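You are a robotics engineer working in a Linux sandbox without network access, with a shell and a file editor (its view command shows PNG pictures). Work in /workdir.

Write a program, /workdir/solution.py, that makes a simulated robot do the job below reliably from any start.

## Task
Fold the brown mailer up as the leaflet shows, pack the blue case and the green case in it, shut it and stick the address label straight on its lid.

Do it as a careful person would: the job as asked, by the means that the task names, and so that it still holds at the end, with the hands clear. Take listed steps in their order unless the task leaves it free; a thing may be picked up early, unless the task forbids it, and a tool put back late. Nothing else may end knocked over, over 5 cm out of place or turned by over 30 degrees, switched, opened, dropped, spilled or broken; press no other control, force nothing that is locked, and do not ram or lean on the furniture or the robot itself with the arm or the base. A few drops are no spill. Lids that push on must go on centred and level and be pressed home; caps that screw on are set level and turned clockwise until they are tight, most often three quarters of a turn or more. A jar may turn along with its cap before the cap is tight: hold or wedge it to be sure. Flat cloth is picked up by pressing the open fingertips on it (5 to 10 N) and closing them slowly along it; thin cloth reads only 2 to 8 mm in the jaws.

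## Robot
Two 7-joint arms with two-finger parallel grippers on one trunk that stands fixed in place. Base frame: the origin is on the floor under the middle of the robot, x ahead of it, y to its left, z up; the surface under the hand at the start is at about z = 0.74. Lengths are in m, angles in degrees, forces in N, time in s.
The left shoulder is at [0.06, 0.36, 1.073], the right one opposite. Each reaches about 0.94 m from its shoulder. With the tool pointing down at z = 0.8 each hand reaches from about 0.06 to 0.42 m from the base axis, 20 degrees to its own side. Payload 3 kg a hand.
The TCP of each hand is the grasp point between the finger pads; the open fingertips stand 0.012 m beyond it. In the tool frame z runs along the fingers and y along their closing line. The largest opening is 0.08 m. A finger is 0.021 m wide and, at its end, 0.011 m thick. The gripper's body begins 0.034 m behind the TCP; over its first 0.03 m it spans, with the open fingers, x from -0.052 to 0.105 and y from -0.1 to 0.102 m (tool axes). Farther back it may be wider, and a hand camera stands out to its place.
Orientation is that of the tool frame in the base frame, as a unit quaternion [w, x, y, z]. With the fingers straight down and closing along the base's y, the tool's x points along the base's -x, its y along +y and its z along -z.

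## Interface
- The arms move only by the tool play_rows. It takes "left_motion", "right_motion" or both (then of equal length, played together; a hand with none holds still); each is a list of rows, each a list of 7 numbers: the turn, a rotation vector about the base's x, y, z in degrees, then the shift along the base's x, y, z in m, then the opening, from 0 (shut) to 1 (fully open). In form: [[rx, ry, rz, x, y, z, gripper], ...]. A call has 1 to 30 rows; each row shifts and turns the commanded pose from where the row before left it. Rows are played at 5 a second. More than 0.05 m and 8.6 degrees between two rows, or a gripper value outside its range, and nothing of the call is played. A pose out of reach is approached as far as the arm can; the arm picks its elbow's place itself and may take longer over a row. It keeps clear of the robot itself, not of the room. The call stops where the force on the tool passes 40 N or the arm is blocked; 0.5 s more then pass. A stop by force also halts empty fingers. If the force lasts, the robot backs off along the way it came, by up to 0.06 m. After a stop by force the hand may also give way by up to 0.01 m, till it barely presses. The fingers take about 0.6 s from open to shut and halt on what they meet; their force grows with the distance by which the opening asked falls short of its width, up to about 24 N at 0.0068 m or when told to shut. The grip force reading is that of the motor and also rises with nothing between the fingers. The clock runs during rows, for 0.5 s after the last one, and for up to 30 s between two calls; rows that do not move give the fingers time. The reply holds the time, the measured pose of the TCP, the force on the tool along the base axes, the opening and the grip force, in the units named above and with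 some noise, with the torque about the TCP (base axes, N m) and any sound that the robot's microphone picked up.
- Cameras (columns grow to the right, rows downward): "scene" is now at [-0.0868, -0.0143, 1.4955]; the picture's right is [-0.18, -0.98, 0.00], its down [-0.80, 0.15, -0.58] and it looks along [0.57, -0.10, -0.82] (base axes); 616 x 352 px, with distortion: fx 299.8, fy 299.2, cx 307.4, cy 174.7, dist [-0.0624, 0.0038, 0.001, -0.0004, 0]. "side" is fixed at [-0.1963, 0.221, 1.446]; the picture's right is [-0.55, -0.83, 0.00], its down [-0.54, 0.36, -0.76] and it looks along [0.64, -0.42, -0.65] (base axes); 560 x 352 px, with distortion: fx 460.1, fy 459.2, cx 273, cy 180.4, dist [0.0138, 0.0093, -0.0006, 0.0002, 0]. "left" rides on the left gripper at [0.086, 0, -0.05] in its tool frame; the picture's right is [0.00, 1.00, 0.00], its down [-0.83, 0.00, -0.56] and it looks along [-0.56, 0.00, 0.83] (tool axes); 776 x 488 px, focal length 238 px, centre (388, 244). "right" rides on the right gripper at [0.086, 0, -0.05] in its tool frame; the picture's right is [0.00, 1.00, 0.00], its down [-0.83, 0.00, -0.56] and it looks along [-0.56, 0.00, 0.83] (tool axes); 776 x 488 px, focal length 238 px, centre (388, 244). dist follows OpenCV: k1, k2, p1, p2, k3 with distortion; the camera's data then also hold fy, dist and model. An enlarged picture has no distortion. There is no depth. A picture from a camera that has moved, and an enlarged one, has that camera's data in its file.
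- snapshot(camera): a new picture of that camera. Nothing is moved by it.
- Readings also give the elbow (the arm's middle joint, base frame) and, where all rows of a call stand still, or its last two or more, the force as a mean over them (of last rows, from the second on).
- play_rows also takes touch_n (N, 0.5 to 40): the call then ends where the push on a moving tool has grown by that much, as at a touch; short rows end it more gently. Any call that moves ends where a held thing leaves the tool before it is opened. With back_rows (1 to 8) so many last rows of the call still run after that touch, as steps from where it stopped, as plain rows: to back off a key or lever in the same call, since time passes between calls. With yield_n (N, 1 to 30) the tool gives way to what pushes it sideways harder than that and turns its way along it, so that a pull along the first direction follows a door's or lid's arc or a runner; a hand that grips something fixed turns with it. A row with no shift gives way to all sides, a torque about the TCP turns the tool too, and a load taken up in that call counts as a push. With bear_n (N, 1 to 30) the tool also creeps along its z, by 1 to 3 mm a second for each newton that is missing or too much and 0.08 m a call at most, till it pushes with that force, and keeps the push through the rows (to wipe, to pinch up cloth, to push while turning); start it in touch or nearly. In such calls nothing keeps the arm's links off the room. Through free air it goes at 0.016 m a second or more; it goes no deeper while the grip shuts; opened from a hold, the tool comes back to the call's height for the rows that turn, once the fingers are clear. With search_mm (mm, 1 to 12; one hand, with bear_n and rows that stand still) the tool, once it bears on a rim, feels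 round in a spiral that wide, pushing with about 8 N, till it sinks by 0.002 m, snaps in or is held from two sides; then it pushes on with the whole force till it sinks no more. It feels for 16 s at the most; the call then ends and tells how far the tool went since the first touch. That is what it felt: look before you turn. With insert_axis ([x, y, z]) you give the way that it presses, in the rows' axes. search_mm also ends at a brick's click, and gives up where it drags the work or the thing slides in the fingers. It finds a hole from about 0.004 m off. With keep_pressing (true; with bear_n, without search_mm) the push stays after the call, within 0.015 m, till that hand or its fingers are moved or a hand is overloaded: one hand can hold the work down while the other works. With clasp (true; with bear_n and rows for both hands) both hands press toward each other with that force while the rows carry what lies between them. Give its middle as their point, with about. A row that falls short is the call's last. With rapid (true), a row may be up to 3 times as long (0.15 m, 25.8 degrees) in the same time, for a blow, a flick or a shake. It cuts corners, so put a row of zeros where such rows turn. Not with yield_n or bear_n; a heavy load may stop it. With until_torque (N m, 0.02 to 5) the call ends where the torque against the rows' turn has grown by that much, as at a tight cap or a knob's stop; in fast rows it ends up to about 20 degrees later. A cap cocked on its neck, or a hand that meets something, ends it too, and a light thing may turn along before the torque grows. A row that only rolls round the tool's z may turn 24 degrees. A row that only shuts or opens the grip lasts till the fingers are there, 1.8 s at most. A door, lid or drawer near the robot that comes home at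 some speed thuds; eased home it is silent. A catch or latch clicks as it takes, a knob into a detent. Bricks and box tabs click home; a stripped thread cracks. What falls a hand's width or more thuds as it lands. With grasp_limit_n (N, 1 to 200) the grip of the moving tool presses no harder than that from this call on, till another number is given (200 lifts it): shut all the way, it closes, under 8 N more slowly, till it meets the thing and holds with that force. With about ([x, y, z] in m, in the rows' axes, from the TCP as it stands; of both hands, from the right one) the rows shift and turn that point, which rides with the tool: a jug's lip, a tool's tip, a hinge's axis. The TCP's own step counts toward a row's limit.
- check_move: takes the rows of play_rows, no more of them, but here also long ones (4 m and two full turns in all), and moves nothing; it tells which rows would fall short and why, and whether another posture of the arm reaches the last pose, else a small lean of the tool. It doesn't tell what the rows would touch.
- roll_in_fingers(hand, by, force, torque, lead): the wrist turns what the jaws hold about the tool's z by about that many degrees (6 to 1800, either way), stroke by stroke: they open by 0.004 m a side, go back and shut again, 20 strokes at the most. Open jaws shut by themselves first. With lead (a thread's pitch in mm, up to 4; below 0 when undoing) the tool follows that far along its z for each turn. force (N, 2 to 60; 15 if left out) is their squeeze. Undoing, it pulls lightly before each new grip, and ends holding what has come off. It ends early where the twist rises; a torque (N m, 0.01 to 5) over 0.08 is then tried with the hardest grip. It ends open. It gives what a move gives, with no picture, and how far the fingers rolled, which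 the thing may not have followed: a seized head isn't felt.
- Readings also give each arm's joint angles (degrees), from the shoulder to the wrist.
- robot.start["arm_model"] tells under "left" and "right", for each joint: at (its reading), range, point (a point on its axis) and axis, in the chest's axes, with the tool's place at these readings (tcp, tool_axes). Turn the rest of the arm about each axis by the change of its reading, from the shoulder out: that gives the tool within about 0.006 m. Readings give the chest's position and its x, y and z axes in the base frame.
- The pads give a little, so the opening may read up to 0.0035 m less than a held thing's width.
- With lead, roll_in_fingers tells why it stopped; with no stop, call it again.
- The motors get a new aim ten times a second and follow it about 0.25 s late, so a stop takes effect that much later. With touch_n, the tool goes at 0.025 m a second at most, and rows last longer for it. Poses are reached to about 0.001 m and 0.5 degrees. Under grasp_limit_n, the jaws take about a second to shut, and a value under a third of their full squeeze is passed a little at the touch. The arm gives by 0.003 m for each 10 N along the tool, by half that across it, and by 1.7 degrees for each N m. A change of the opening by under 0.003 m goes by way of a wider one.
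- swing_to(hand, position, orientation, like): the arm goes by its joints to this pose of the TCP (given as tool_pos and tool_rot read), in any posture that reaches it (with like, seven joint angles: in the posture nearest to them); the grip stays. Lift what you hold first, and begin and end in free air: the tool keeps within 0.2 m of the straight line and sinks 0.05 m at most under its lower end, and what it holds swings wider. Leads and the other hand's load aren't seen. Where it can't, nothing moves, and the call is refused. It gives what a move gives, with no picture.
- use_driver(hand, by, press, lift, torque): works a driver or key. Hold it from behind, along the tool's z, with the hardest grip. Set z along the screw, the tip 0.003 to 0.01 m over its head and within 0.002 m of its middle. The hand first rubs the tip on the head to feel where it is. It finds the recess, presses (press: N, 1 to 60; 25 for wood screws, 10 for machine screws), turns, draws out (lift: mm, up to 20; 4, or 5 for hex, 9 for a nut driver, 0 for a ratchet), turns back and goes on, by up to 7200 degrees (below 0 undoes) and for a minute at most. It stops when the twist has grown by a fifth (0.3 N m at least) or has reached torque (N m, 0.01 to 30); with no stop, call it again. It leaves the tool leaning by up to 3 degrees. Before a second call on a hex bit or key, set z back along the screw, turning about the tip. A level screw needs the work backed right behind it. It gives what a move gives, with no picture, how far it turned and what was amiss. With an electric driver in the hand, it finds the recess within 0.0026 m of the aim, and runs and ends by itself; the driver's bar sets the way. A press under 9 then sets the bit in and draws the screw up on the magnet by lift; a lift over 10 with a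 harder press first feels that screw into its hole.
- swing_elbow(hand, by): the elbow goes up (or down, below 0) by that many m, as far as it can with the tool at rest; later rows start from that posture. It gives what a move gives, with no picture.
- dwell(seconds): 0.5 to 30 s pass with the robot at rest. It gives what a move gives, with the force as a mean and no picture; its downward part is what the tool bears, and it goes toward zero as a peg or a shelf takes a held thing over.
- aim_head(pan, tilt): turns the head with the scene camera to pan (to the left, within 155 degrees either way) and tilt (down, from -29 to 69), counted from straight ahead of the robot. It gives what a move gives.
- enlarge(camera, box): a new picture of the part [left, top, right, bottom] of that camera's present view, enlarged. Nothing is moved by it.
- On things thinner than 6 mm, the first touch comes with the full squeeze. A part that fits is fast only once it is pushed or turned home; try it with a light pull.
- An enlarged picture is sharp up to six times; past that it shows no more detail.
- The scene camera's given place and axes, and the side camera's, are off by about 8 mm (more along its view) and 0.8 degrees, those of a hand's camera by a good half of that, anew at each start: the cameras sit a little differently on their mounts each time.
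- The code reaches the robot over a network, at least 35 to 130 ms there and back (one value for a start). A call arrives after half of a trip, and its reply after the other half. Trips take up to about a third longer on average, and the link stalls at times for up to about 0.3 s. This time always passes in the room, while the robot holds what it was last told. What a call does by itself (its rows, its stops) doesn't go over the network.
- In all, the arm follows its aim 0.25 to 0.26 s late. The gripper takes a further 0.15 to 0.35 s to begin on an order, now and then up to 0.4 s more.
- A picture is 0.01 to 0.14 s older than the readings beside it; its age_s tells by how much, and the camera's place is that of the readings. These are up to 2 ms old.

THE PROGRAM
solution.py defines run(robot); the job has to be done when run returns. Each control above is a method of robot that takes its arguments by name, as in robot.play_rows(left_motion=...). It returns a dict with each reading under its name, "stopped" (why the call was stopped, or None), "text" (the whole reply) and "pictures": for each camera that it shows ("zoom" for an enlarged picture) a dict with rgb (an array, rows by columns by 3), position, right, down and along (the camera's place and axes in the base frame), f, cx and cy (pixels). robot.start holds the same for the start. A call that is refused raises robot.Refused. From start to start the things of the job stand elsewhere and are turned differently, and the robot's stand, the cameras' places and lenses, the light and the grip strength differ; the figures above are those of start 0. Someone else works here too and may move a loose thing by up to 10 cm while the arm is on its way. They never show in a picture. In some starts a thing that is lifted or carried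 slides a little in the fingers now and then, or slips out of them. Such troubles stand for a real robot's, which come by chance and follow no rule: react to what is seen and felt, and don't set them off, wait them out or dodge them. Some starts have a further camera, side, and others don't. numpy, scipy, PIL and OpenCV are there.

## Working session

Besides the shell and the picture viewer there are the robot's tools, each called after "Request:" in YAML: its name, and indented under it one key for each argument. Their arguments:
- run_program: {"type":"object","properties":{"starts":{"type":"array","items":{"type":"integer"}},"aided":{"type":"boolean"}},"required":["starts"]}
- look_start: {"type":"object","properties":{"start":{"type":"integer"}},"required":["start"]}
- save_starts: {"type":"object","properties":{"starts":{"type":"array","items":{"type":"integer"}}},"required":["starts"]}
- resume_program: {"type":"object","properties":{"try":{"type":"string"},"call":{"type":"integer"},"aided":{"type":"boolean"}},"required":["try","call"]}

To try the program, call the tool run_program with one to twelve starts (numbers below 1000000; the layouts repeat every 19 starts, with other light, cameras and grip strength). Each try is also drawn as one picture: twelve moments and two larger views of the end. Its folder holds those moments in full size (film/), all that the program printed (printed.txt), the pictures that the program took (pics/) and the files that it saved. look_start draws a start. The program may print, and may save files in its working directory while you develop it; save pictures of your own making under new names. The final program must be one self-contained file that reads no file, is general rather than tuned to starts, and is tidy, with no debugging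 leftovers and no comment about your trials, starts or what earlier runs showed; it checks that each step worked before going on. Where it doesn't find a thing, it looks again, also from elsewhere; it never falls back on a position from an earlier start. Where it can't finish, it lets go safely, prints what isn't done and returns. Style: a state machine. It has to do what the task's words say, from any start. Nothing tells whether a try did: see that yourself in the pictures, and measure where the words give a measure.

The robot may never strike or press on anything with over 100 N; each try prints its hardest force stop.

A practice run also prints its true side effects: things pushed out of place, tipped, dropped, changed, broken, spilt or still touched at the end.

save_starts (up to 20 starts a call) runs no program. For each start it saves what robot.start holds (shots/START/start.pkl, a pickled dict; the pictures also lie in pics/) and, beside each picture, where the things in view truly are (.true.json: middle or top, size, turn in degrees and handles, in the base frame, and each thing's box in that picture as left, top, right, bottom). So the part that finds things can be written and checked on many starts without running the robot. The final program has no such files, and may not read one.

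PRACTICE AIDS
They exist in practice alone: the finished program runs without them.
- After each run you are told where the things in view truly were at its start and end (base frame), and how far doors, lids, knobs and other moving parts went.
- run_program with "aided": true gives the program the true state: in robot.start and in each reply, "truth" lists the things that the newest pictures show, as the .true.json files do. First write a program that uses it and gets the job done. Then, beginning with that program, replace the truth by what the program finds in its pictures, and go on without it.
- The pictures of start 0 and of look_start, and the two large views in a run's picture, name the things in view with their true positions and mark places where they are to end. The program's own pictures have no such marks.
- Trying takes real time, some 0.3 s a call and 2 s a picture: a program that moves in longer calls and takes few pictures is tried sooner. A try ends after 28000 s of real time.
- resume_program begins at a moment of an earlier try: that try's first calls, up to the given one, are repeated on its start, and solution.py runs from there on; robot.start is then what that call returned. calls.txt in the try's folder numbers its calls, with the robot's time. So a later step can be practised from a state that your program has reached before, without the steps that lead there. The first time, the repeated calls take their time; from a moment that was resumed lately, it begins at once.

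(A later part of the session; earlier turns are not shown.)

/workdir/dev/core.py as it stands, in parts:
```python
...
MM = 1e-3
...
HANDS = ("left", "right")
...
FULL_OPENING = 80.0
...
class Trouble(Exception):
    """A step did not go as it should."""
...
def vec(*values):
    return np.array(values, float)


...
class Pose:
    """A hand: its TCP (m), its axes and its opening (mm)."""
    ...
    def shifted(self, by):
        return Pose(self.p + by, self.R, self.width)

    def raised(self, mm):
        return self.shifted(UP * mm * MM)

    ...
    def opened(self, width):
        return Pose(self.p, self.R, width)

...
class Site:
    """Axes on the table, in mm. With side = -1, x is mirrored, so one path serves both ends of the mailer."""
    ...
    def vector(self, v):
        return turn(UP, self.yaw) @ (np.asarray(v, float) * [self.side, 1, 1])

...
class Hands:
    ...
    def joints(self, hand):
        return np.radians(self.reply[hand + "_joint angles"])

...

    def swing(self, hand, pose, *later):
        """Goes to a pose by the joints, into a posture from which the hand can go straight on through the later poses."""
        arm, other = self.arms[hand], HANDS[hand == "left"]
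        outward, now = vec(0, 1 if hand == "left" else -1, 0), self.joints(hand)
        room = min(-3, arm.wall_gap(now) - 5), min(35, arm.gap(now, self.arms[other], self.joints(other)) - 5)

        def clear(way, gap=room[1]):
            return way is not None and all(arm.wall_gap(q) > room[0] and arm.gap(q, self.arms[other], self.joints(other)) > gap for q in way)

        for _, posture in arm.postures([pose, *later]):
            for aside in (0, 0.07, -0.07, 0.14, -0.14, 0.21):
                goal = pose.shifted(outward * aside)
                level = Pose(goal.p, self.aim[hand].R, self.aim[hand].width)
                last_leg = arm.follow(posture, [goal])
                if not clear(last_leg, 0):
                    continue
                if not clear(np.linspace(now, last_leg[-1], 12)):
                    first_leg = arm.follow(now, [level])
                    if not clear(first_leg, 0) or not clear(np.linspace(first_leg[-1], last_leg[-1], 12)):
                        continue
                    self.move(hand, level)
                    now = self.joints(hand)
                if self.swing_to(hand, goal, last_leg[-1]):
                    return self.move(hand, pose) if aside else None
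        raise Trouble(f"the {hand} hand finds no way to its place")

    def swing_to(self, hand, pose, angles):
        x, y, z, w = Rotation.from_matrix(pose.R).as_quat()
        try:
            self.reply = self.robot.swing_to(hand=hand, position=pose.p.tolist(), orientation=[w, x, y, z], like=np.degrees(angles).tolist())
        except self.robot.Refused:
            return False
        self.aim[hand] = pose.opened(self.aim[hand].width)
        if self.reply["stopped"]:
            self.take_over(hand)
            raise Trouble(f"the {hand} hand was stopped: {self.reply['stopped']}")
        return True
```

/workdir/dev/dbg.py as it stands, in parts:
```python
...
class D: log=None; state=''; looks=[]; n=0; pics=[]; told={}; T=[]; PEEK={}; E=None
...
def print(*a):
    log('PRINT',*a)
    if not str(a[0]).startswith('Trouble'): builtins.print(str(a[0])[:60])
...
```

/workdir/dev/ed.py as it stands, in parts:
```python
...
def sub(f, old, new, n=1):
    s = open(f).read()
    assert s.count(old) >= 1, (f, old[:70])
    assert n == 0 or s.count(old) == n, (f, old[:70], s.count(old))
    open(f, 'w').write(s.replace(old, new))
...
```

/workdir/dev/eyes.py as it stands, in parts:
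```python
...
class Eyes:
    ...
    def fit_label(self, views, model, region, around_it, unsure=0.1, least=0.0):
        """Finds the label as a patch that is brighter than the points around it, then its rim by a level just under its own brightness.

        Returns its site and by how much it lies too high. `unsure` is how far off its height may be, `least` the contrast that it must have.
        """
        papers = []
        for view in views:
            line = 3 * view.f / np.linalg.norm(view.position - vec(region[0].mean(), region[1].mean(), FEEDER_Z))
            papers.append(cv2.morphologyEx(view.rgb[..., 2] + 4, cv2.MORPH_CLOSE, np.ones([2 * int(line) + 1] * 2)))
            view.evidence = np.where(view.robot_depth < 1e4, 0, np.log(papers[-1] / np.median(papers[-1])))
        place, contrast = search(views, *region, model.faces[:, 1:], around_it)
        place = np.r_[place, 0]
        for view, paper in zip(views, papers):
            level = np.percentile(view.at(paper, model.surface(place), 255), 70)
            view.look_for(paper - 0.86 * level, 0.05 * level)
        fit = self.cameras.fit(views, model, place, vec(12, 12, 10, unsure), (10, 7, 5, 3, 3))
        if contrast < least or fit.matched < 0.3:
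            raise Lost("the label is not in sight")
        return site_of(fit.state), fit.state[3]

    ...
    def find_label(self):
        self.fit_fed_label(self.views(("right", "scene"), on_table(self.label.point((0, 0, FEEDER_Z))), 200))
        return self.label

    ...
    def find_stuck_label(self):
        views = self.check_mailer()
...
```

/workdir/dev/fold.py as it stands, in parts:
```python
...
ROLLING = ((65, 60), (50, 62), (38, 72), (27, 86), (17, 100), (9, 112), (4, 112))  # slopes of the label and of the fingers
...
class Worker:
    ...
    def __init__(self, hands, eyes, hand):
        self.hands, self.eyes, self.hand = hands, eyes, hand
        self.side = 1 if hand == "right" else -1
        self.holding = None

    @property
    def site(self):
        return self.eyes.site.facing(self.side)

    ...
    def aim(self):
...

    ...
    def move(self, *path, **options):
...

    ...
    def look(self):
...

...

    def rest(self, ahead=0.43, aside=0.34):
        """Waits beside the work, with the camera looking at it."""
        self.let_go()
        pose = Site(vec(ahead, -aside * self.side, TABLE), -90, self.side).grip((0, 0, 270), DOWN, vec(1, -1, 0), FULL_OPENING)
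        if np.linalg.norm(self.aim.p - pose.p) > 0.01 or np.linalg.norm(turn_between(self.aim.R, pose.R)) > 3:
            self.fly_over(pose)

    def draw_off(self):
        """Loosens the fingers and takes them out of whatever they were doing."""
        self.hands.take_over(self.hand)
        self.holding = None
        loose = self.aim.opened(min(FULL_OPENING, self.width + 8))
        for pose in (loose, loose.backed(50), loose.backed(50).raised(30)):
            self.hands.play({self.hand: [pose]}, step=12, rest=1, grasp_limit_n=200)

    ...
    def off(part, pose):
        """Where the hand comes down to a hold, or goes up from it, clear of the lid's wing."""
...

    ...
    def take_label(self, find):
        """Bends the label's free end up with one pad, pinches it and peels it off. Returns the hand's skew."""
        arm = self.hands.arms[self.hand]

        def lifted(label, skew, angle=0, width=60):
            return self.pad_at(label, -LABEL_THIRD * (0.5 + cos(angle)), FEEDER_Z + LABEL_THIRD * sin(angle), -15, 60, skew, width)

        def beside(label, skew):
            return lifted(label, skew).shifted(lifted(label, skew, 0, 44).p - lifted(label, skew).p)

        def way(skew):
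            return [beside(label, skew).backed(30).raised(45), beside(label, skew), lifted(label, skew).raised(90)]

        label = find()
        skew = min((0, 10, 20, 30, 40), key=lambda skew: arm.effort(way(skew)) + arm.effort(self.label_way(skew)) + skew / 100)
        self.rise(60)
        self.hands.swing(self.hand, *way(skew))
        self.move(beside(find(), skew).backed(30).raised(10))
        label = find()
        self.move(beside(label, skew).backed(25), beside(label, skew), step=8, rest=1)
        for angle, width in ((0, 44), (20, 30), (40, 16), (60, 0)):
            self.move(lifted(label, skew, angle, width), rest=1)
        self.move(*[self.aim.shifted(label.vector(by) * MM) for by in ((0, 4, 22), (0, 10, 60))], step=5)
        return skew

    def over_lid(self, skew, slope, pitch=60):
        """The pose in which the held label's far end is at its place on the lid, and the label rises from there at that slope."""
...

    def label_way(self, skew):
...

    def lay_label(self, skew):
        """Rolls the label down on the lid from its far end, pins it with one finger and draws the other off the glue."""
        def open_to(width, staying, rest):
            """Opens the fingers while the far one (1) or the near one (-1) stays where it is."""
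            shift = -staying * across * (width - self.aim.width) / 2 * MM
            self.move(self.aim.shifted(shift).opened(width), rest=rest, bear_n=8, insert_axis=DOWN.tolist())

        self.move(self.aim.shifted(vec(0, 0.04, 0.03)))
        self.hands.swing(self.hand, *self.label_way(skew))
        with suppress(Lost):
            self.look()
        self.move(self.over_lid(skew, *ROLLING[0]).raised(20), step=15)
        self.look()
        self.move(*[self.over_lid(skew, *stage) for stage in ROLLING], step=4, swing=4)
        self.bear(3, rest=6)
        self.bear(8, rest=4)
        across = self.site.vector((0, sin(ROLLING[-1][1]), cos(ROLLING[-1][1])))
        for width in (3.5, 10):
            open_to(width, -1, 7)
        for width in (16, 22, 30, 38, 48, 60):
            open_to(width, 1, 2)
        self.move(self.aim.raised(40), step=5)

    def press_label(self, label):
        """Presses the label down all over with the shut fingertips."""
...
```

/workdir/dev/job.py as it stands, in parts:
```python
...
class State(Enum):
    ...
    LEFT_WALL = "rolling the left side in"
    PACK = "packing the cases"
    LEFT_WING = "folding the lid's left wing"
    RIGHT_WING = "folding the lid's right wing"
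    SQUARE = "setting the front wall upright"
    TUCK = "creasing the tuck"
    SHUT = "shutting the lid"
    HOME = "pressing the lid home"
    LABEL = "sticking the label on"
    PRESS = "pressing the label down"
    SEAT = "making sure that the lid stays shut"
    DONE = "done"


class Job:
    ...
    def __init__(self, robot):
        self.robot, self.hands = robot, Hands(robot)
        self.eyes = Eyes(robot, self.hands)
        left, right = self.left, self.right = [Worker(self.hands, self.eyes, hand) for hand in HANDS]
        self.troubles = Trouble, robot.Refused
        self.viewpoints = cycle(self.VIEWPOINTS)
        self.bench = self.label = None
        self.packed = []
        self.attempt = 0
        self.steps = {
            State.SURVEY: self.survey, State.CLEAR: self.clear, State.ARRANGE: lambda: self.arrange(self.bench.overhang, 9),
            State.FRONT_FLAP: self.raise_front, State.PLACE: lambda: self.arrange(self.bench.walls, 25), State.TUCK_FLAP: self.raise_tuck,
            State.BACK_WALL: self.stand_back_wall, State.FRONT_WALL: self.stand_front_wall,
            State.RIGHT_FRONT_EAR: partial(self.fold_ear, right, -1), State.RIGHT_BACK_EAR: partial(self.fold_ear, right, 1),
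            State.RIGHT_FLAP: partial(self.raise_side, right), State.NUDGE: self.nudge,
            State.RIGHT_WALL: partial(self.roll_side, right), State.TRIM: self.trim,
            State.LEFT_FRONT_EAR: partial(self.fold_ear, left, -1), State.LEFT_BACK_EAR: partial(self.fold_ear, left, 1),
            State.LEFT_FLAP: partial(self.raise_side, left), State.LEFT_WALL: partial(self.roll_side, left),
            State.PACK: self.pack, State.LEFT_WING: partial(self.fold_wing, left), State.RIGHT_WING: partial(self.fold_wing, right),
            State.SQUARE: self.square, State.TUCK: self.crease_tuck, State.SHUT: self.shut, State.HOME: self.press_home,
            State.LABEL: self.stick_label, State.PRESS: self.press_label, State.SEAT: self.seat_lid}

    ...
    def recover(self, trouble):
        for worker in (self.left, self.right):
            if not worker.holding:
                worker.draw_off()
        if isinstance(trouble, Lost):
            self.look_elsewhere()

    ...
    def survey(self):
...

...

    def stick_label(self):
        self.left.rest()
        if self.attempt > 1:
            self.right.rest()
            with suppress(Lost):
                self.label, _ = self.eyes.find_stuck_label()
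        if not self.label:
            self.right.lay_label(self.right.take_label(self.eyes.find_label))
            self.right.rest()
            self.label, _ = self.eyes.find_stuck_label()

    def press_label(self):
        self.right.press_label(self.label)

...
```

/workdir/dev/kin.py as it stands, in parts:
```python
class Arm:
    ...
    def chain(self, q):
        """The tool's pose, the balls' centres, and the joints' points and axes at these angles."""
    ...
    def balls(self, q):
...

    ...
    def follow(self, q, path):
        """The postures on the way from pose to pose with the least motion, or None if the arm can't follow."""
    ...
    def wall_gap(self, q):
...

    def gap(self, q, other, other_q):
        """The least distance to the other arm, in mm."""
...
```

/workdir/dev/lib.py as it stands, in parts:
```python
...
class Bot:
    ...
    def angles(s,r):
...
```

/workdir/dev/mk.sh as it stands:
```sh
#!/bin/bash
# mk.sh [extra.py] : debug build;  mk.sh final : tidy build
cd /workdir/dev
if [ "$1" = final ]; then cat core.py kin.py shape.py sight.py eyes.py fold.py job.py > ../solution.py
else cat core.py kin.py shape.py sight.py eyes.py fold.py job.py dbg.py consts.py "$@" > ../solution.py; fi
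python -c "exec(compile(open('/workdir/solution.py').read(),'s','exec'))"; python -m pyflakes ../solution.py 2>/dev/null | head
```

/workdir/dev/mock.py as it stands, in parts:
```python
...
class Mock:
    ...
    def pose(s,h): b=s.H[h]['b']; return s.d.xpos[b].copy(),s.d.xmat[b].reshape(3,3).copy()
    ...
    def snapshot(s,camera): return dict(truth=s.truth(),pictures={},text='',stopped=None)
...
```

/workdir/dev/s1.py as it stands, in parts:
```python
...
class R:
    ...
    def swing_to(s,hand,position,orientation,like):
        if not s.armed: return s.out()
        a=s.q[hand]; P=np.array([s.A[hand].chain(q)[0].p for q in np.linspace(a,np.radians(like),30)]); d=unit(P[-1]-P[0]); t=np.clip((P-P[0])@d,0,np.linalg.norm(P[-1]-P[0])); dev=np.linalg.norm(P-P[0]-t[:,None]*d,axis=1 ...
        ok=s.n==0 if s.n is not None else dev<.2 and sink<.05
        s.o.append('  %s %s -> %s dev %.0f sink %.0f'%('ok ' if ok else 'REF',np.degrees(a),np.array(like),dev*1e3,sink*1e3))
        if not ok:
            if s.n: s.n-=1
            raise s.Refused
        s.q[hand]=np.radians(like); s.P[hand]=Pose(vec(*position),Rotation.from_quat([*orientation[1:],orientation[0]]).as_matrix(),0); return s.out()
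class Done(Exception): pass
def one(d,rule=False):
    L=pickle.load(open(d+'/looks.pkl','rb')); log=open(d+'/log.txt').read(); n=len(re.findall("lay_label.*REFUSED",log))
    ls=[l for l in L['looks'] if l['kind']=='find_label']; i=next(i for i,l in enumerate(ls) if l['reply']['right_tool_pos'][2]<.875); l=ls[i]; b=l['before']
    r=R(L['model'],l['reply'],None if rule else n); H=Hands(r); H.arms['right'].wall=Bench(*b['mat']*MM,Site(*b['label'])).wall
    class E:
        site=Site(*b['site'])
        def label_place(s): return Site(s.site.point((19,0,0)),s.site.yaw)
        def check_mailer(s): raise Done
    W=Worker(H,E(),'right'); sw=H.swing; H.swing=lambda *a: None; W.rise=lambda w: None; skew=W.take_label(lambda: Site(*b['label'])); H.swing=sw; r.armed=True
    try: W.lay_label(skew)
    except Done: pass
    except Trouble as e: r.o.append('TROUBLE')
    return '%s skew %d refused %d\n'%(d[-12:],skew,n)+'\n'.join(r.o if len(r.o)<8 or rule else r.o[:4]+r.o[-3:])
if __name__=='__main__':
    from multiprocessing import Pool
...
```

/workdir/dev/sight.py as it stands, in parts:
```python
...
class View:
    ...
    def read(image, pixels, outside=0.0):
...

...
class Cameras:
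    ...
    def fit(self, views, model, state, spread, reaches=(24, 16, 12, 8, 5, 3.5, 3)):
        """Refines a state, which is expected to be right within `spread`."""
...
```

```bash
cd /workdir/dev && mkdir -p old70 && cp core.py kin.py shape.py sight.py eyes.py fold.py job.py old70/ && cat ed.py && cat > /tmp/e.py <<'EOF'
from ed import *
between('core.py','    def swing(self, hand, pose, *later):','    def swing_to(','''    def swing(self, hand, pose, *later):
        """Goes to a pose by the joints, into a posture from which the hand can go straight on through the later poses."""
        postures = [posture for _, posture in self.arms[hand].postures([pose, *later])]
        for _ in range(3):
            if any(self.swing_into(hand, pose, posture) for posture in postures):
                return
            if not any(self.swing_halfway(hand, pose, posture) for posture in postures):
                break
        raise Trouble(f"the {hand} hand finds no way to its place")

    def swing_halfway(self, hand, pose, posture):
        arm, here = self.arms[hand], self.aim[hand].p
        between = (self.joints(hand) + posture) / 2
        stop = Pose(vec(*(here + pose.p)[:2] / 2, max(here[2], pose.p[2]) + 0.05), arm.chain(between)[0].R, self.aim[hand].width)
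        way = arm.follow(between, [stop])
        return way is not None and self.swing_into(hand, stop, way[-1])

    def swing_into(self, hand, pose, posture):
        """Swings clear of the wall and of the other arm, if need be at a place beside the pose. Tells whether there was a way."""
        arm, other = self.arms[hand], HANDS[hand == "left"]
        outward, now = vec(0, 1 if hand == "left" else -1, 0), self.joints(hand)
        room = min(-3, arm.wall_gap(now) - 5), min(35, arm.gap(now, self.arms[other], self.joints(other)) - 5)

        def clear(way, gap=room[1]):
            return way is not None and all(arm.wall_gap(q) > room[0] and arm.gap(q, self.arms[other], self.joints(other)) > gap for q in way)

        for aside in (0, 0.07, -0.07, 0.14, -0.14, 0.21):
            goal = pose.shifted(outward * aside)
            level = Pose(goal.p, self.aim[hand].R, self.aim[hand].width)
            last_leg = arm.follow(posture, [goal])
            if not clear(last_leg, 0):
                continue
            if not clear(np.linspace(now, last_leg[-1], 12)):
                first_leg = arm.follow(now, [level])
                if not clear(first_leg, 0) or not clear(np.linspace(first_leg[-1], last_leg[-1], 12)):
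                    continue
                self.move(hand, level)
                now = self.joints(hand)
            if self.swing_to(hand, goal, last_leg[-1]):
                if aside:
                    self.move(hand, pose)
                return True
        return False

''')
sub('eyes.py','if contrast < least or fit.matched < 0.3:','if contrast < least or fit.matched < 0.55:')
sub('fold.py','''        self.holding = None

    @property
    def site''','''        self.holding = None
        self.carries_label, self.skew = False, 0

    @property
    def site''')
sub('fold.py','''vec(1, -1, 0), FULL_OPENING)
        if np''','''vec(1, -1, 0), self.loose(FULL_OPENING))
        if np''')
sub('fold.py','''    def rest(self, ahead''','''    def loose(self, width):
        return 0 if self.carries_label else min(FULL_OPENING, width)

    def rest(self, ahead''')
sub('fold.py','loose = self.aim.opened(min(FULL_OPENING, self.width + 8))','loose = self.aim.opened(self.loose(self.width + 8))')
sub('fold.py',"pinches it and peels it off. Returns the hand's skew.",'pinches it and peels it off.')
sub('fold.py','''        self.move(*[self.aim.shifted(label.vector(by) * MM) for by in ((0, 4, 22), (0, 10, 60))], step=5)
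        return skew
''','''        self.carries_label, self.skew = True, skew
        self.move(*[self.aim.shifted(label.vector(by) * MM) for by in ((0, 4, 22), (0, 10, 60))], step=5)
        self.move(self.aim.shifted(vec(0, 0.04, 0.03)))
''')
sub('fold.py','def lay_label(self, skew):','def lay_label(self):')
sub('fold.py','''        self.move(self.aim.shifted(vec(0, 0.04, 0.03)))
        self.hands.swing(self.hand, *self.label_way(skew))
        with suppress(Lost):
            self.look()
        self.move(self.over_lid(skew, *ROLLING[0]).raised(20), step=15)
        self.look()
        self.move(*[self.over_lid(skew, *stage) for stage in ROLLING], step=4, swing=4)
''','''        self.hands.swing(self.hand, *self.label_way(self.skew))
        with suppress(Lost):
            self.look()
        self.move(self.over_lid(self.skew, *ROLLING[0]).raised(20), step=15)
        self.look()
        self.carries_label = False
        self.move(*[self.over_lid(self.skew, *stage) for stage in ROLLING], step=4, swing=4)
''')
sub('job.py','''    LABEL = "sticking the label on"''','''    PEEL = "peeling the label off"
    LABEL = "sticking the label on"''')
sub('job.py','State.LABEL: self.stick_label,','State.PEEL: self.peel_label, State.LABEL: self.stick_label,')
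between('job.py','    def stick_label(self):','    def press_label(self):','''    def peel_label(self):
        self.left.rest()
        if not self.label and not self.right.carries_label:
            self.right.take_label(self.eyes.find_label)

    def stick_label(self):
        if self.right.carries_label:
            self.right.lay_label()
        self.right.rest()
        try:
            self.label, _ = self.eyes.find_stuck_label()
        except Lost:
            self.eyes.find_label()
            return State.PEEL

''')
EOF
PYTHONPATH=. python /tmp/e.py && grep -n "def between" -A4 ed.py && grep -n "def swing_to" core.py && grep -n "def press_label" job.py fold.py
```

```text
import re
def sub(f, old, new, n=1):
    s = open(f).read()
    assert s.count(old) >= 1, (f, old[:70])
    assert n == 0 or s.count(old) == n, (f, old[:70], s.count(old))
    open(f, 'w').write(s.replace(old, new))
def between(f, a, b, new):
    s = open(f).read(); i = s.index(a); j = s.index(b, i) if b else len(s)
    open(f, 'w').write(s[:i] + new + s[j:])
7:def between(f, a, b, new):
8-    s = open(f).read(); i = s.index(a); j = s.index(b, i) if b else len(s)
9-    open(f, 'w').write(s[:i] + new + s[j:])
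259:    def swing_to(self, hand, pose, angles):
job.py:374:    def press_label(self):
fold.py:639:    def press_label(self, label):
```

```bash
cd /workdir/dev && cat > /tmp/e.py <<'EOF'
from ed import *
sub('job.py','''        for worker in (self.left, self.right):
            try:
                worker.rest()''','''        self.right.carries_label = False
        for worker in (self.left, self.right):
            try:
                worker.rest()''')
EOF
PYTHONPATH=. python /tmp/e.py
cat > e51.py <<'EOF'
def tweak(job):
    job.survey(); E=job.eyes; R=job.right; H=job.hands
    g=job.bench.ends['left']; E.site=Site(g.origin+vec(.012,0,0),-88); E.angles['back wall']=90
    R.take_label(E.find_label); way=R.label_way(R.skew); q0=H.joints('right'); p0=R.aim
    P=[q for _,q in H.arms['right'].postures(way)]
    n=D.n; ok=any(H.swing_halfway('right',way[0],q) for q in P); print('half %s %d %s'%(ok,D.n-n,np.degrees(H.joints('right')).round().astype(int)))
    n=D.n; H.swing('right',*way); print('goal %d %s'%(D.n-n,np.degrees(H.joints('right')).round().astype(int)))
    job.robot.snapshot(camera='right'); job.robot.snapshot(camera='scene')
    return False
EOF
./mk.sh e51.py; python s1.py '../data/070/070_start10[45]' rule 2>&1 | cut -c1-160 | tail -12
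```

```text
TypeError: Worker.lay_label() takes 1 positional argument but 2 were given
"""

The above exception was the direct cause of the following exception:

Traceback (most recent call last):
  File "/workdir/dev/s1.py", line 44, in <module>
    for s in Pool(2).imap(partial(one,rule=len(sys.argv)>2),sorted(glob.glob(sys.argv[1]))): print(s,flush=True)
             ~~~~~~~~~~~~^^^^^^^^^^^^^^^^^^^^^^^^^^^^^^^^^^^^^^^^^^^^^^^^^^^^^^^^^^^^^^^^^^
TypeError: Worker.lay_label() takes 1 positional argument but 2 were given
```

Request:
run_program:
  starts: [104,110,102,105]
  aided: true

```text
start 104: the program ran to its end; ended at 68 s after 46 calls; force stops 0; side effects: order label is still touched; picture: runs/071_start104/film.png
truly, at the start (base frame, m): brown mailer middle [0.452, -0.288, 0.742], turned 23.0 degrees; case middle [0.349, 0.041, 0.748], turned -102.0 degrees; brown mailer inside top [0.451, -0.285, 0.743], turned 23.0 degrees; case middle [0.536, 0.036, 0.748], turned -21.0 degrees; address label middle [0.549, -0.439, 0.815], turned -118.0 degrees; brown mailer left front ear middle [0.389, -0.394, 0.742], turned to -0.0 degrees (shut 90.0, open 0.0); brown mailer right lid wing middle [0.48, -0.117, 0.742], turned to -0.0 degrees (shut 90.0, open 0.0); label feeder middle [0.593, -0.462, 0.777], turned -118.0 degrees; brown mailer tuck flap middle [0.368, -0.089, 0.742], turned to 0.0 degrees (shut 90.0, open 0.0); brown mailer front wall middle [0.481, -0.357, 0.742], turned to -0.0 degrees (shut 90.0, open 0.0); guide pin middle [0.39, 0.265, 0.792], turned -90.0 degrees; brown mailer left outer wall middle [0.349, -0.332, 0.742], turned to -0.0 degrees (shut 90.0, open 0.0); brown mailer left wall top middle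 [0.319, -0.345, 0.742], turned to -0.0 degrees (shut 90.0, open 0.0); brown mailer lid middle [0.395, -0.153, 0.742], turned to -0.0 degrees (shut 90.0, open 0.0); brown mailer left inner wall middle [0.29, -0.357, 0.742], turned to -0.0 degrees (shut 90.0, open 0.0); small black plate middle [0.505, 0.275, 0.76], turned -90.0 degrees
truly, at the end (base frame, m): brown mailer middle [0.452, -0.288, 0.742], turned 23.0 degrees; case middle [0.349, 0.041, 0.748], turned -102.0 degrees; brown mailer inside top [0.451, -0.285, 0.743], turned 23.0 degrees; case middle [0.536, 0.036, 0.748], turned -21.0 degrees; address label middle [0.501, -0.172, 0.902], turned -88.0 degrees; brown mailer right back ear middle [0.515, -0.182, 0.742], turned to -0.0 degrees (shut 90.0, open 0.0); brown mailer right lid wing middle [0.48, -0.117, 0.742], turned to -0.0 degrees (shut 90.0, open 0.0); brown mailer back wall middle [0.423, -0.22, 0.742], turned to -0.1 degrees (shut 90.0, open 0.0); brown mailer lid middle [0.395, -0.153, 0.742], turned to -0.0 degrees (shut 90.0, open 0.0); brown mailer right outer wall middle [0.556, -0.244, 0.742], turned to -0.0 degrees (shut 90.0, open 0.0); brown mailer right wall top middle [0.586, -0.232, 0.742], turned to -0.0 degrees (shut 90.0, open 0.0); brown mailer right inner wall middle [0.615, -0.219, 0.742], turned to -0.0 degrees (shut 90.0, open 0.0); brown mailer tuck flap middle [0.368, -0.089, 0.742], turned to 0.0 degrees (shut 90.0, open 0.0); brown mailer right front ear middle [0.572, -0.317, 0.742], turned to -0.0 degrees (shut 90.0, open 0.0); brown mailer left lid wing middle [0.309, -0.189, 0.742], turned to -0.0 degrees (shut 90.0, open 0.0); brown mailer left back ear middle [0.332, -0.26, 0.742], turned to 0.0 degrees (shut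 90.0, open 0.0)
truly, parts that move: brown mailer left front ear turns from 90 (shut) to 0 (open) degrees: -0 at the start, -0 to -0 on the way, -0 at the end; brown mailer right lid wing turns from 90 (shut) to 0 (open) degrees: -0 at the start, -0 to -0 on the way, -0 at the end; brown mailer tuck flap turns from 90 (shut) to 0 (open) degrees: 0 at the start, 0 to 0 on the way, 0 at the end; brown mailer front wall turns from 90 (shut) to 0 (open) degrees: -0 at the start, -0 to -0 on the way, -0 at the end; brown mailer left outer wall turns from 90 (shut) to 0 (open) degrees: -0 at the start, -0 to -0 on the way, -0 at the end; brown mailer left wall top turns from 90 (shut) to 0 (open) degrees: -0 at the start, -0 to -0 on the way, -0 at the end; brown mailer lid turns from 90 (shut) to 0 (open) degrees: -0 at the start, -0 to -0 on the way, -0 at the end; brown mailer left inner wall turns from 90 (shut) to 0 (open) degrees: -0 at the start, -0 to -0 on the way, -0 at the end
half True 1 [ 61  -9 -46 140 -26  50 -42]
goal 24 [125  38 -83 152  51  12  90]

start 110: the program ran to its end; ended at 59 s after 25 calls; force stops 0; side effects: order label is still touched; picture: runs/071_start110/film.png
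truly, at the start (base frame, m): brown mailer middle [0.49, -0.317, 0.742], turned 85.0 degrees; case middle [0.452, 0.128, 0.748], turned 87.0 degrees; brown mailer inside top [0.486, -0.316, 0.743], turned 85.0 degrees; case middle [0.404, -0.038, 0.748], turned 136.0 degrees; address label middle [0.603, -0.527, 0.815], turned -79.0 degrees; brown mailer right inner wall middle [0.504, -0.141, 0.742], turned to -0.0 degrees (shut 90.0, open 0.0); brown mailer right wall top middle [0.502, -0.172, 0.742], turned to -0.0 degrees (shut 90.0, open 0.0); brown mailer right outer wall middle [0.499, -0.205, 0.742], turned to -0.0 degrees (shut 90.0, open 0.0); brown mailer right front ear middle [0.57, -0.224, 0.742], turned to -0.0 degrees (shut 90.0, open 0.0); brown mailer left back ear middle [0.409, -0.41, 0.742], turned to 0.0 degrees (shut 90.0, open 0.0); brown mailer left inner wall middle [0.475, -0.492, 0.742], turned to -0.0 degrees (shut 90.0, open 0.0); brown mailer left wall top middle [0.478, -0.461, 0.742], turned to -0.0 degrees (shut 90.0, open 0.0); brown mailer left lid wing middle [0.335, -0.397, 0.742], turned to -0.0 degrees (shut 90.0, open 0.0); brown mailer right back ear middle [0.425, -0.211, 0.742], turned to -0.0 degrees (shut 90.0, open 0.0); brown mailer left outer wall middle [0.48, -0.429, 0.742], turned to -0.0 degrees (shut 90.0, open 0.0); brown mailer back wall middle [0.415, -0.311, 0.742], turned to -0.1 degrees (shut 90.0, open 0.0)
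truly, at the end (base frame, m): brown mailer middle [0.49, -0.317, 0.742], turned 85.0 degrees; case middle [0.452, 0.128, 0.748], turned 87.0 degrees; brown mailer inside top [0.486, -0.316, 0.743], turned 85.0 degrees; case middle [0.404, -0.038, 0.748], turned 136.0 degrees; address label middle [0.502, -0.166, 0.901], turned -88.0 degrees; brown mailer right wall top middle [0.502, -0.172, 0.742], turned to -0.0 degrees (shut 90.0, open 0.0); brown mailer right inner wall middle [0.504, -0.141, 0.742], turned to -0.0 degrees (shut 90.0, open 0.0); brown mailer right outer wall middle [0.499, -0.205, 0.742], turned to -0.0 degrees (shut 90.0, open 0.0); brown mailer right back ear middle [0.425, -0.211, 0.742], turned to -0.0 degrees (shut 90.0, open 0.0); brown mailer right front ear middle [0.57, -0.224, 0.742], turned to -0.0 degrees (shut 90.0, open 0.0); brown mailer right lid wing middle [0.351, -0.212, 0.742], turned to -0.0 degrees (shut 90.0, open 0.0); brown mailer back wall middle [0.415, -0.311, 0.742], turned to -0.1 degrees (shut 90.0, open 0.0); brown mailer front wall middle [0.564, -0.323, 0.742], turned to -0.0 degrees (shut 90.0, open 0.0); brown mailer lid middle [0.343, -0.305, 0.742], turned to -0.1 degrees (shut 90.0, open 0.0); brown mailer tuck flap middle [0.274, -0.299, 0.741], turned to -0.0 degrees (shut 90.0, open 0.0); brown mailer left back ear middle [0.409, -0.41, 0.742], turned to 0.0 degrees (shut 90.0, open 0.0)
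truly, parts that move: brown mailer right inner wall turns from 90 (shut) to 0 (open) degrees: -0 at the start, -0 to -0 on the way, -0 at the end; brown mailer right wall top turns from 90 (shut) to 0 (open) degrees: -0 at the start, -0 to -0 on the way, -0 at the end; brown mailer right outer wall turns from 90 (shut) to 0 (open) degrees: -0 at the start, -0 to -0 on the way, -0 at the end; brown mailer right front ear turns from 90 (shut) to 0 (open) degrees: -0 at the start, -0 to -0 on the way, -0 at the end; brown mailer left back ear turns from 90 (shut) to 0 (open) degrees: 0 at the start, 0 to 0 on the way, 0 at the end; brown mailer left inner wall turns from 90 (shut) to 0 (open) degrees: -0 at the start, -0 to -0 on the way, -0 at the end; brown mailer left wall top turns from 90 (shut) to 0 (open) degrees: -0 at the start, -0 to -0 on the way, -0 at the end; brown mailer left lid wing turns from 90 (shut) to 0 (open) degrees: -0 at the start, -0 to -0 on the way, -0 at the end
half True 2 [ 114   29 -104  148   41   29   63]
goal 2 [125  38 -83 152  50  12  91]

start 102: the program ran to its end; ended at 62 s after 61 calls; force stops 0; side effects: order label is still touched; picture: runs/071_start102/film.png
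truly, at the start (base frame, m): brown mailer middle [0.716, -0.092, 0.742], turned 100.0 degrees; case middle [0.451, 0.064, 0.748], turned -42.0 degrees; brown mailer inside top [0.712, -0.093, 0.743], turned 100.0 degrees; case middle [0.566, 0.12, 0.748], turned 94.0 degrees; address label middle [0.433, -0.477, 0.815], turned -69.0 degrees; brown mailer right inner wall middle [0.684, 0.082, 0.742], turned to -0.0 degrees (shut 90.0, open 0.0); label feeder middle [0.48, -0.459, 0.777], turned -69.0 degrees; brown mailer right wall top middle [0.69, 0.051, 0.742], turned to -0.0 degrees (shut 90.0, open 0.0); brown mailer right outer wall middle [0.696, 0.019, 0.742], turned to -0.0 degrees (shut 90.0, open 0.0); brown mailer right back ear middle [0.626, -0.007, 0.742], turned to -0.0 degrees (shut 90.0, open 0.0); brown mailer right front ear middle [0.77, 0.019, 0.742], turned to -0.0 degrees (shut 90.0, open 0.0); brown mailer right lid wing middle [0.554, -0.027, 0.742], turned to -0.0 degrees (shut 90.0, open 0.0); brown mailer left lid wing middle [0.587, -0.209, 0.742], turned to -0.0 degrees (shut 90.0, open 0.0); small black plate middle [0.605, 0.325, 0.76], turned -90.0 degrees; brown mailer left back ear middle [0.661, -0.203, 0.742], turned to 0.0 degrees (shut 90.0, open 0.0); brown mailer left inner wall middle [0.747, -0.266, 0.742], turned to -0.0 degrees (shut 90.0, open 0.0)
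truly, at the end (base frame, m): brown mailer middle [0.716, -0.092, 0.742], turned 100.0 degrees; case middle [0.451, 0.064, 0.748], turned -42.0 degrees; brown mailer inside top [0.712, -0.093, 0.743], turned 100.0 degrees; case middle [0.566, 0.12, 0.748], turned 94.0 degrees; address label middle [0.498, -0.11, 0.904], turned -88.0 degrees; brown mailer tuck flap middle [0.502, -0.13, 0.742], turned to 0.0 degrees (shut 90.0, open 0.0); brown mailer lid middle [0.57, -0.118, 0.742], turned to -0.0 degrees (shut 90.0, open 0.0); brown mailer right lid wing middle [0.554, -0.027, 0.742], turned to -0.0 degrees (shut 90.0, open 0.0); brown mailer left lid wing middle [0.587, -0.209, 0.742], turned to -0.0 degrees (shut 90.0, open 0.0); brown mailer back wall middle [0.642, -0.105, 0.742], turned to -0.1 degrees (shut 90.0, open 0.0); brown mailer right inner wall middle [0.684, 0.082, 0.742], turned to -0.0 degrees (shut 90.0, open 0.0); brown mailer right wall top middle [0.69, 0.051, 0.742], turned to -0.0 degrees (shut 90.0, open 0.0); brown mailer right back ear middle [0.626, -0.007, 0.742], turned to -0.0 degrees (shut 90.0, open 0.0); brown mailer right outer wall middle [0.696, 0.019, 0.742], turned to -0.0 degrees (shut 90.0, open 0.0); brown mailer left back ear middle [0.661, -0.203, 0.742], turned to 0.0 degrees (shut 90.0, open 0.0); brown mailer right front ear middle [0.77, 0.019, 0.742], turned to -0.0 degrees (shut 90.0, open 0.0)
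truly, parts that move: brown mailer right inner wall turns from 90 (shut) to 0 (open) degrees: -0 at the start, -0 to -0 on the way, -0 at the end; brown mailer right wall top turns from 90 (shut) to 0 (open) degrees: -0 at the start, -0 to -0 on the way, -0 at the end; brown mailer right outer wall turns from 90 (shut) to 0 (open) degrees: -0 at the start, -0 to -0 on the way, -0 at the end; brown mailer right back ear turns from 90 (shut) to 0 (open) degrees: -0 at the start, -0 to -0 on the way, -0 at the end; brown mailer right front ear turns from 90 (shut) to 0 (open) degrees: -0 at the start, -0 to -0 on the way, -0 at the end; brown mailer right lid wing turns from 90 (shut) to 0 (open) degrees: -0 at the start, -0 to -0 on the way, -0 at the end; brown mailer left lid wing turns from 90 (shut) to 0 (open) degrees: -0 at the start, -0 to -0 on the way, -0 at the end; brown mailer left back ear turns from 90 (shut) to 0 (open) degrees: 0 at the start, 0 to 0 on the way, 0 at the end
half False 36 [ 31 -14 -32 157 126  -6 -58]
goal 4 [127  46 -81 146  52  20  96]

start 105: the program ran to its end; ended at 60 s after 23 calls; force stops 0; side effects: order label is still touched; picture: runs/071_start105/film.png
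truly, at the start (base frame, m): brown mailer middle [0.541, -0.098, 0.742], turned -105.0 degrees; case middle [0.68, 0.104, 0.748], turned 70.0 degrees; brown mailer inside top [0.544, -0.099, 0.743], turned -105.0 degrees; case middle [0.767, 0.227, 0.748], turned -29.0 degrees; address label middle [0.64, -0.358, 0.815], turned -119.0 degrees; brown mailer right wall top middle [0.502, -0.238, 0.742], turned to -0.0 degrees (shut 90.0, open 0.0); brown mailer right inner wall middle [0.494, -0.268, 0.742], turned to -0.0 degrees (shut 90.0, open 0.0); brown mailer right back ear middle [0.585, -0.213, 0.742], turned to -0.0 degrees (shut 90.0, open 0.0); brown mailer right outer wall middle [0.511, -0.207, 0.742], turned to -0.0 degrees (shut 90.0, open 0.0); brown mailer right lid wing middle [0.658, -0.226, 0.742], turned to -0.0 degrees (shut 90.0, open 0.0); label feeder middle [0.684, -0.382, 0.777], turned -119.0 degrees; brown mailer right front ear middle [0.444, -0.175, 0.742], turned to -0.0 degrees (shut 90.0, open 0.0); brown mailer back wall middle [0.613, -0.118, 0.742], turned to -0.1 degrees (shut 90.0, open 0.0); brown mailer lid middle [0.683, -0.137, 0.742], turned to -0.0 degrees (shut 90.0, open 0.0); brown mailer left inner wall middle [0.587, 0.072, 0.742], turned to -0.0 degrees (shut 90.0, open 0.0); brown mailer front wall middle [0.469, -0.079, 0.742], turned to -0.0 degrees (shut 90.0, open 0.0)
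truly, at the end (base frame, m): brown mailer middle [0.541, -0.098, 0.742], turned -105.0 degrees; case middle [0.68, 0.104, 0.748], turned 70.0 degrees; brown mailer inside top [0.544, -0.099, 0.743], turned -105.0 degrees; case middle [0.767, 0.227, 0.748], turned -29.0 degrees; address label middle [0.507, -0.059, 0.903], turned -88.0 degrees; brown mailer front wall middle [0.469, -0.079, 0.742], turned to -0.0 degrees (shut 90.0, open 0.0); brown mailer left front ear middle [0.496, 0.017, 0.742], turned to -0.0 degrees (shut 90.0, open 0.0); brown mailer left outer wall middle [0.57, 0.01, 0.742], turned to -0.0 degrees (shut 90.0, open 0.0); brown mailer right front ear middle [0.444, -0.175, 0.742], turned to -0.0 degrees (shut 90.0, open 0.0); brown mailer back wall middle [0.613, -0.118, 0.742], turned to -0.1 degrees (shut 90.0, open 0.0); brown mailer left wall top middle [0.579, 0.042, 0.742], turned to -0.0 degrees (shut 90.0, open 0.0); brown mailer right outer wall middle [0.511, -0.207, 0.742], turned to -0.0 degrees (shut 90.0, open 0.0); brown mailer left back ear middle [0.637, -0.021, 0.742], turned to 0.0 degrees (shut 90.0, open 0.0); brown mailer left inner wall middle [0.587, 0.072, 0.742], turned to -0.0 degrees (shut 90.0, open 0.0); brown mailer right wall top middle [0.502, -0.238, 0.742], turned to -0.0 degrees (shut 90.0, open 0.0); brown mailer right back ear middle [0.585, -0.213, 0.742], turned to -0.0 degrees (shut 90.0, open 0.0)
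truly, parts that move: brown mailer right wall top turns from 90 (shut) to 0 (open) degrees: -0 at the start, -0 to -0 on the way, -0 at the end; brown mailer right inner wall turns from 90 (shut) to 0 (open) degrees: -0 at the start, -0 to -0 on the way, -0 at the end; brown mailer right back ear turns from 90 (shut) to 0 (open) degrees: -0 at the start, -0 to -0 on the way, -0 at the end; brown mailer right outer wall turns from 90 (shut) to 0 (open) degrees: -0 at the start, -0 to -0 on the way, -0 at the end; brown mailer right lid wing turns from 90 (shut) to 0 (open) degrees: -0 at the start, -0 to -0 on the way, -0 at the end; brown mailer right front ear turns from 90 (shut) to 0 (open) degrees: -0 at the start, -0 to -0 on the way, -0 at the end; brown mailer back wall turns from 90 (shut) to 0 (open) degrees: -0.1 at the start, -0.1 to -0.1 on the way, -0.1 at the end; brown mailer lid turns from 90 (shut) to 0 (open) degrees: -0 at the start, -0 to -0 on the way, -0 at the end
half True 1 [ 49   0 -29 138 -25  31 -37]
goal 1 [119  30 -73 144  44   8  99]
```

```bash
cd /workdir/dev && for k in 104 102; do grep -v find_ ../runs/071_start$k/log.txt | tail -n +12 | cut -c1-150 | awk '{k=$0; sub(/^[0-9]+ /,"",k); if(k==p){c++} else {if(c>1) print "   x" c; print; c=1}; p=k}'; done; sed -i 's/skew=W.take_label(lambda: Site(\*b\[.label.\]))/W.take_label(lambda: Site(*b["label"])); skew=W.skew/; s/W.lay_label(skew)/W.lay_label()/' s1.py;  python s1.py '../data/070/070_start10[24]' rule 2>&1 | cut -c1-160 | awk 'NR<4 || /ok|start|TROUBLE/'
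```

```text
20 t54 swing_into:253<swing_halfway:230 R p[130 29 235.9] F[0 0 0] w0.6 q[ 61  -9 -46 140 -26  50 -42]
PRINT half True 1 [ 61  -9 -46 140 -26  50 -42]
21 swing_to ['swing_into:253', '<genexpr>:219'] REFUSED it found no way there; nothing moved
   x15
36 swing_to ['swing_into:253', 'swing_halfway:230'] REFUSED it found no way there; nothing moved
   x3
39 t61 swing_into:253<swing_halfway:230 R p[144 15 288.5] F[0 0 0] w0.6 q[ 75 -30 -60 141 -42  62  48]
40 t62 swing_into:255<swing_halfway:230 R p[72 19 288.5] F[1 0 1] w0.6
41 t63 swing_into:251<<genexpr>:219 R p[87 5 187.7] F[0 0 0] w0.6
42 swing_to ['swing_into:253', '<genexpr>:219'] REFUSED it found no way there; nothing moved
43 t66 swing_into:253<<genexpr>:219 R p[157 1 187.6] F[0 0 0] w0.6 q[121  19 -96 162  47  -5  72]
44 t67 swing_into:255<<genexpr>:219 R p[18 5 187.4] F[1 1 0] w0.6
PRINT goal 24 [125  38 -83 152  51  12  90]
20 swing_to ['swing_into:253', 'swing_halfway:230'] REFUSED it found no way there; nothing moved
   x36
PRINT half False 36 [ 31 -14 -32 157 126  -6 -58]
56 swing_to ['swing_into:253', '<genexpr>:219'] REFUSED it found no way there; nothing moved
   x2
58 t61 swing_into:253<<genexpr>:219 R p[-55 6 187.3] F[0 0 0] w0.6 q[125  50 -78 138  46  25 107]
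59 t62 swing_into:255<<genexpr>:219 R p[17 3 187.4] F[0 0 0] w0.6
PRINT goal 4 [127  46 -81 146  52  20  96]
070_start102 skew 20 refused 4
  REF [-43. -13.  40. 155. 161.  -1. -88.] -> [129.  65. -83. 143.  56.  35.  99.] dev 199 sink 194
  REF [-43. -13.  40. 155. 161.  -1. -88.] -> [127.  60. -83. 150.  60.  28.  89.] dev 194 sink 183
  ok  [-43. -13.  40. 155. 161.  -1. -88.] -> [ -29.   37.   79.  131.  -81.   73. -169.] dev 97 sink 41
070_start104 skew 10 refused 30
  ok  [ -17.    1.   13.  147.  -69.   22. -181.] -> [ 123.   10. -110.  164.   43.  -11.   62.] dev 75 sink 43
```

```bash
cd /workdir/dev && python - <<'EOF'
import re
s=open('s1.py').read()
s=s.replace("""s.o.append('  %s %s -> %s dev %.0f sink %.0f'%('ok ' if ok else 'REF',np.degrees(a),np.array(like),dev*1e3,sink*1e3))""",
"""A=s.A[hand]; A.wall=s.wall; Q=np.linspace(a,np.radians(like),30); B=np.array([A.balls(q)-A.radii[:,None]*[1,0,1] for q in Q])
        s.o.append('  %s %s -> %s dev %.0f sink %.0f wall %.0f/%.0f minx %.0f minz %.0f'%('ok ' if ok else 'REF',np.degrees(a),np.array(like),dev*1e3,sink*1e3,min(map(A.wall_gap,Q)),A.wall_gap(Q[-1]),B[:,14:,0].min()*1e3,B[...,2].min()*1e3))""")
s=s.replace("Site(*b['label'])).wall","Site(*b['label'])).wall; r.wall=H.arms['right'].wall")
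s=s.replace("'%s skew %d refused %d\\n'%(d[-12:],skew,n)","'%s skew %d refused %d wall %.3f\\n'%(d[-12:],skew,n,r.wall)")
open('s1.py','w').write(s)
EOF
python s1.py '../data/070/070_*' 2>&1 | cut -c1-170
```

```text
070_start100 skew 10 refused 4 wall -0.581
  REF [ 25. -17. -28. 160. 125.  -5. -60.] -> [125.  46. -81. 146.  50.  20. 100.] dev 84 sink 75 wall 57/161 minx 7 minz 854
  REF [ 25. -17. -28. 160. 125.  -5. -60.] -> [123.  38. -84. 153.  52.  12.  90.] dev 76 sink 73 wall 57/161 minx 41 minz 856
  REF [ 25. -17. -28. 160. 125.  -5. -60.] -> [125.  52. -79. 138.  47.  27. 108.] dev 95 sink 72 wall 57/161 minx -15 minz 855
  REF [ 25. -17. -28. 160. 125.  -5. -60.] -> [119.  29. -88. 158.  52.   3.  80.] dev 67 sink 65 wall 57/161 minx 84 minz 863
  ok  [ 25. -17. -28. 160. 125.  -5. -60.] -> [123.  57. -77. 128.  45.  34. 115.] dev 111 sink 63 wall 57/161 minx -26 minz 861
070_start101 skew 0 refused 0 wall -0.533
  ok  [ -13.   34.   16.  101.  -53.   28. -199.] -> [ 97.  29. -61. 136.  37.   8.  99.] dev 81 sink 72 wall 22/114 minx 126 minz 855
070_start102 skew 20 refused 4 wall -0.577
  REF [-43. -13.  40. 155. 161.  -1. -88.] -> [129.  65. -83. 143.  56.  35.  99.] dev 199 sink 194 wall 79/157 minx -48 minz 757
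  REF [-43. -13.  40. 155. 161.  -1. -88.] -> [127.  60. -83. 150.  60.  28.  89.] dev 194 sink 183 wall 79/157 minx -24 minz 766
  REF [-43. -13.  40. 155. 161.  -1. -88.] -> [128.  68. -82. 134.  52.  42. 107.] dev 201 sink 198 wall 79/157 minx -60 minz 752
  REF [-43. -13.  40. 155. 161.  -1. -88.] -> [122.  53. -84. 156.  66.  19.  77.] dev 181 sink 166 wall 79/157 minx 16 minz 782
  ok  [-43. -13.  40. 155. 161.  -1. -88.] -> [126.  71. -81. 123.  48.  48. 115.] dev 202 sink 195 wall 79/157 minx -62 minz 754
070_start103 skew 10 refused 1 wall -0.577
  REF [  1.  14.  -2. 132.  66.   5.   0.] -> [122.  45. -79. 143.  48.  19.  99.] dev 106 sink 103 wall 72/157 minx 20 minz 833
  ok  [  1.  14.  -2. 132.  66.   5.   0.] -> [120.  37. -81. 150.  49.  11.  90.] dev 91 sink 87 wall 72/157 minx 52 minz 845
070_start104 skew 10 refused 30 wall -0.633
  REF [ -17.    1.   13.  147.  -69.   22. -181.] -> [125.  37. -83. 152.  48.  11.  93.] dev 133 sink 122 wall 145/212 minx 29 minz 813
  REF [ -17.    1.   13.  147.  -69.   22. -181.] -> [122.  28. -87. 158.  48.   3.  83.] dev 109 sink 102 wall 145/212 minx 70 minz 836
  REF [ -17.    1.   13.  147.  -69.   22. -181.] -> [126.  45. -80. 145.  47.  19. 101.] dev 144 sink 135 wall 145/212 minx -1 minz 795
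  REF [ -17.    1.   13.  147.  -69.   22. -181.] -> [120.  19. -95. 162.  46.  -5.  73.] dev 81 sink 74 wall 145/212 minx 112 minz 862
  REF [ -17.    1.   13.  147.  -69.   22. -181.] -> [123.  44. -76. 137.  34.  23. 116.] dev 127 sink 123 wall 145/212 minx -0 minz 803
  REF [ -17.    1.   13.  147.  -69.   22. -181.] -> [ 123.   12. -117.  167.   12.  -10.   87.] dev 75 sink 60 wall 145/212 minx 138 minz 872
  ok  [ -17.    1.   13.  147.  -69.   22. -181.] -> [125.  29. -87. 155.  22.   7. 112.] dev 110 sink 102 wall 145/212 minx 58 minz 830
070_start105 skew 0 refused 2 wall -0.529
  REF [  -3.   12.    6.  133.  -62.   18. -182.] -> [113.  31. -70. 141.  43.   9. 100.] dev 77 sink 73 wall 51/110 minx 70 minz 856
  REF [  -3.   12.    6.  133.  -62.   18. -182.] -> [111.  23. -73. 149.  42.   2.  92.] dev 59 sink 55 wall 51/110 minx 100 minz 873
  ok  [  -3.   12.    6.  133.  -62.   18. -182.] -> [113.  39. -67. 132.  43.  16. 107.] dev 90 sink 87 wall 51/110 minx 45 minz 842
070_start106 skew 10 refused 4 wall -0.533
  REF [  8.   5.  -2. 143.  93.  -2. -15.] -> [124.  48. -78. 141.  50.  22. 100.] dev 106 sink 103 wall 66/113 minx -3 minz 830
  REF [  8.   5.  -2. 143.  93.  -2. -15.] -> [123.  41. -81. 149.  52.  14.  91.] dev 95 sink 92 wall 66/113 minx 25 minz 839
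  REF [  8.   5.  -2. 143.  93.  -2. -15.] -> [123.  53. -76. 132.  47.  29. 108.] dev 113 sink 108 wall 66/113 minx -20 minz 826
  REF [  8.   5.  -2. 143.  93.  -2. -15.] -> [121.  32. -84. 155.  53.   6.  81.] dev 78 sink 73 wall 66/113 minx 64 minz 854
  ok  [  8.   5.  -2. 143.  93.  -2. -15.] -> [121.  58. -74. 121.  45.  36. 115.] dev 118 sink 107 wall 66/113 minx -26 minz 828
070_start107 skew 20 refused 0 wall -0.537
  ok  [ 15.  16.  -7. 127. 115.  -7. -43.] -> [125.  69. -82. 135.  56.  39. 100.] dev 136 sink 133 wall 77/116 minx -41 minz 796
070_start108 skew 0 refused 0 wall -0.585
  ok  [  7.  16.  -8. 133.  50.   3.  41.] -> [108.  22. -70. 147.  37.   2.  94.] dev 35 sink 27 wall 98/165 minx 108 minz 889
070_start109 skew 0 refused 0 wall -0.577
  ok  [ -8.   2.   8. 147.  79.   5.   3.] -> [118.  30. -77. 147.  54.   8.  88.] dev 81 sink 77 wall 80/156 minx 64 minz 853
070_start110 skew 10 refused 16 wall -0.633
  REF [ -4.  11.   0. 139.  70.  -3.   8.] -> [123.  37. -83. 152.  51.  11.  88.] dev 90 sink 86 wall 93/213 minx 39 minz 843
  REF [ -4.  11.   0. 139.  70.  -3.   8.] -> [120.  27. -86. 158.  51.   2.  78.] dev 65 sink 63 wall 93/213 minx 83 minz 862
  REF [ -4.  11.   0. 139.  70.  -3.   8.] -> [124.  45. -80. 145.  50.  19.  97.] dev 107 sink 104 wall 93/213 minx 7 minz 830
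  REF [ -4.  11.   0. 139.  70.  -3.   8.] -> [117.  17. -94. 162.  48.  -6.  68.] dev 36 sink 33 wall 93/213 minx 125 minz 885
  REF [ -4.  11.   0. 139.  70.  -3.   8.] -> [122.  33. -80. 148.  23.  12. 116.] dev 76 sink 70 wall 93/213 minx 45 minz 858
  REF [ -4.  11.   0. 139.  70.  -3.   8.] -> [ 121.   17. -105.  165.   14.   -7.   96.] dev 31 sink 29 wall 93/213 minx 125 minz 889
  ok  [ -4.  11.   0. 139.  70.  -3.   8.] -> [122.  42. -75. 138.  31.  21. 116.] dev 95 sink 87 wall 93/213 minx 15 minz 844
070_start111 skew 10 refused 4 wall -0.525
  REF [ 11.  -5.  -1. 153. 106.   0. -33.] -> [123.  49. -77. 138.  50.  23. 100.] dev 111 sink 108 wall 56/105 minx -0 minz 829
  REF [ 11.  -5.  -1. 153. 106.   0. -33.] -> [122.  42. -79. 146.  52.  16.  91.] dev 104 sink 101 wall 56/105 minx 25 minz 835
  REF [ 11.  -5.  -1. 153. 106.   0. -33.] -> [121.  55. -75. 128.  47.  30. 108.] dev 115 sink 110 wall 56/105 minx -15 minz 827
  REF [ 11.  -5.  -1. 153. 106.   0. -33.] -> [120.  34. -82. 152.  54.   8.  81.] dev 91 sink 86 wall 56/105 minx 62 minz 847
  ok  [ 11.  -5.  -1. 153. 106.   0. -33.] -> [119.  60. -74. 117.  45.  37. 116.] dev 121 sink 106 wall 56/105 minx -20 minz 831
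```

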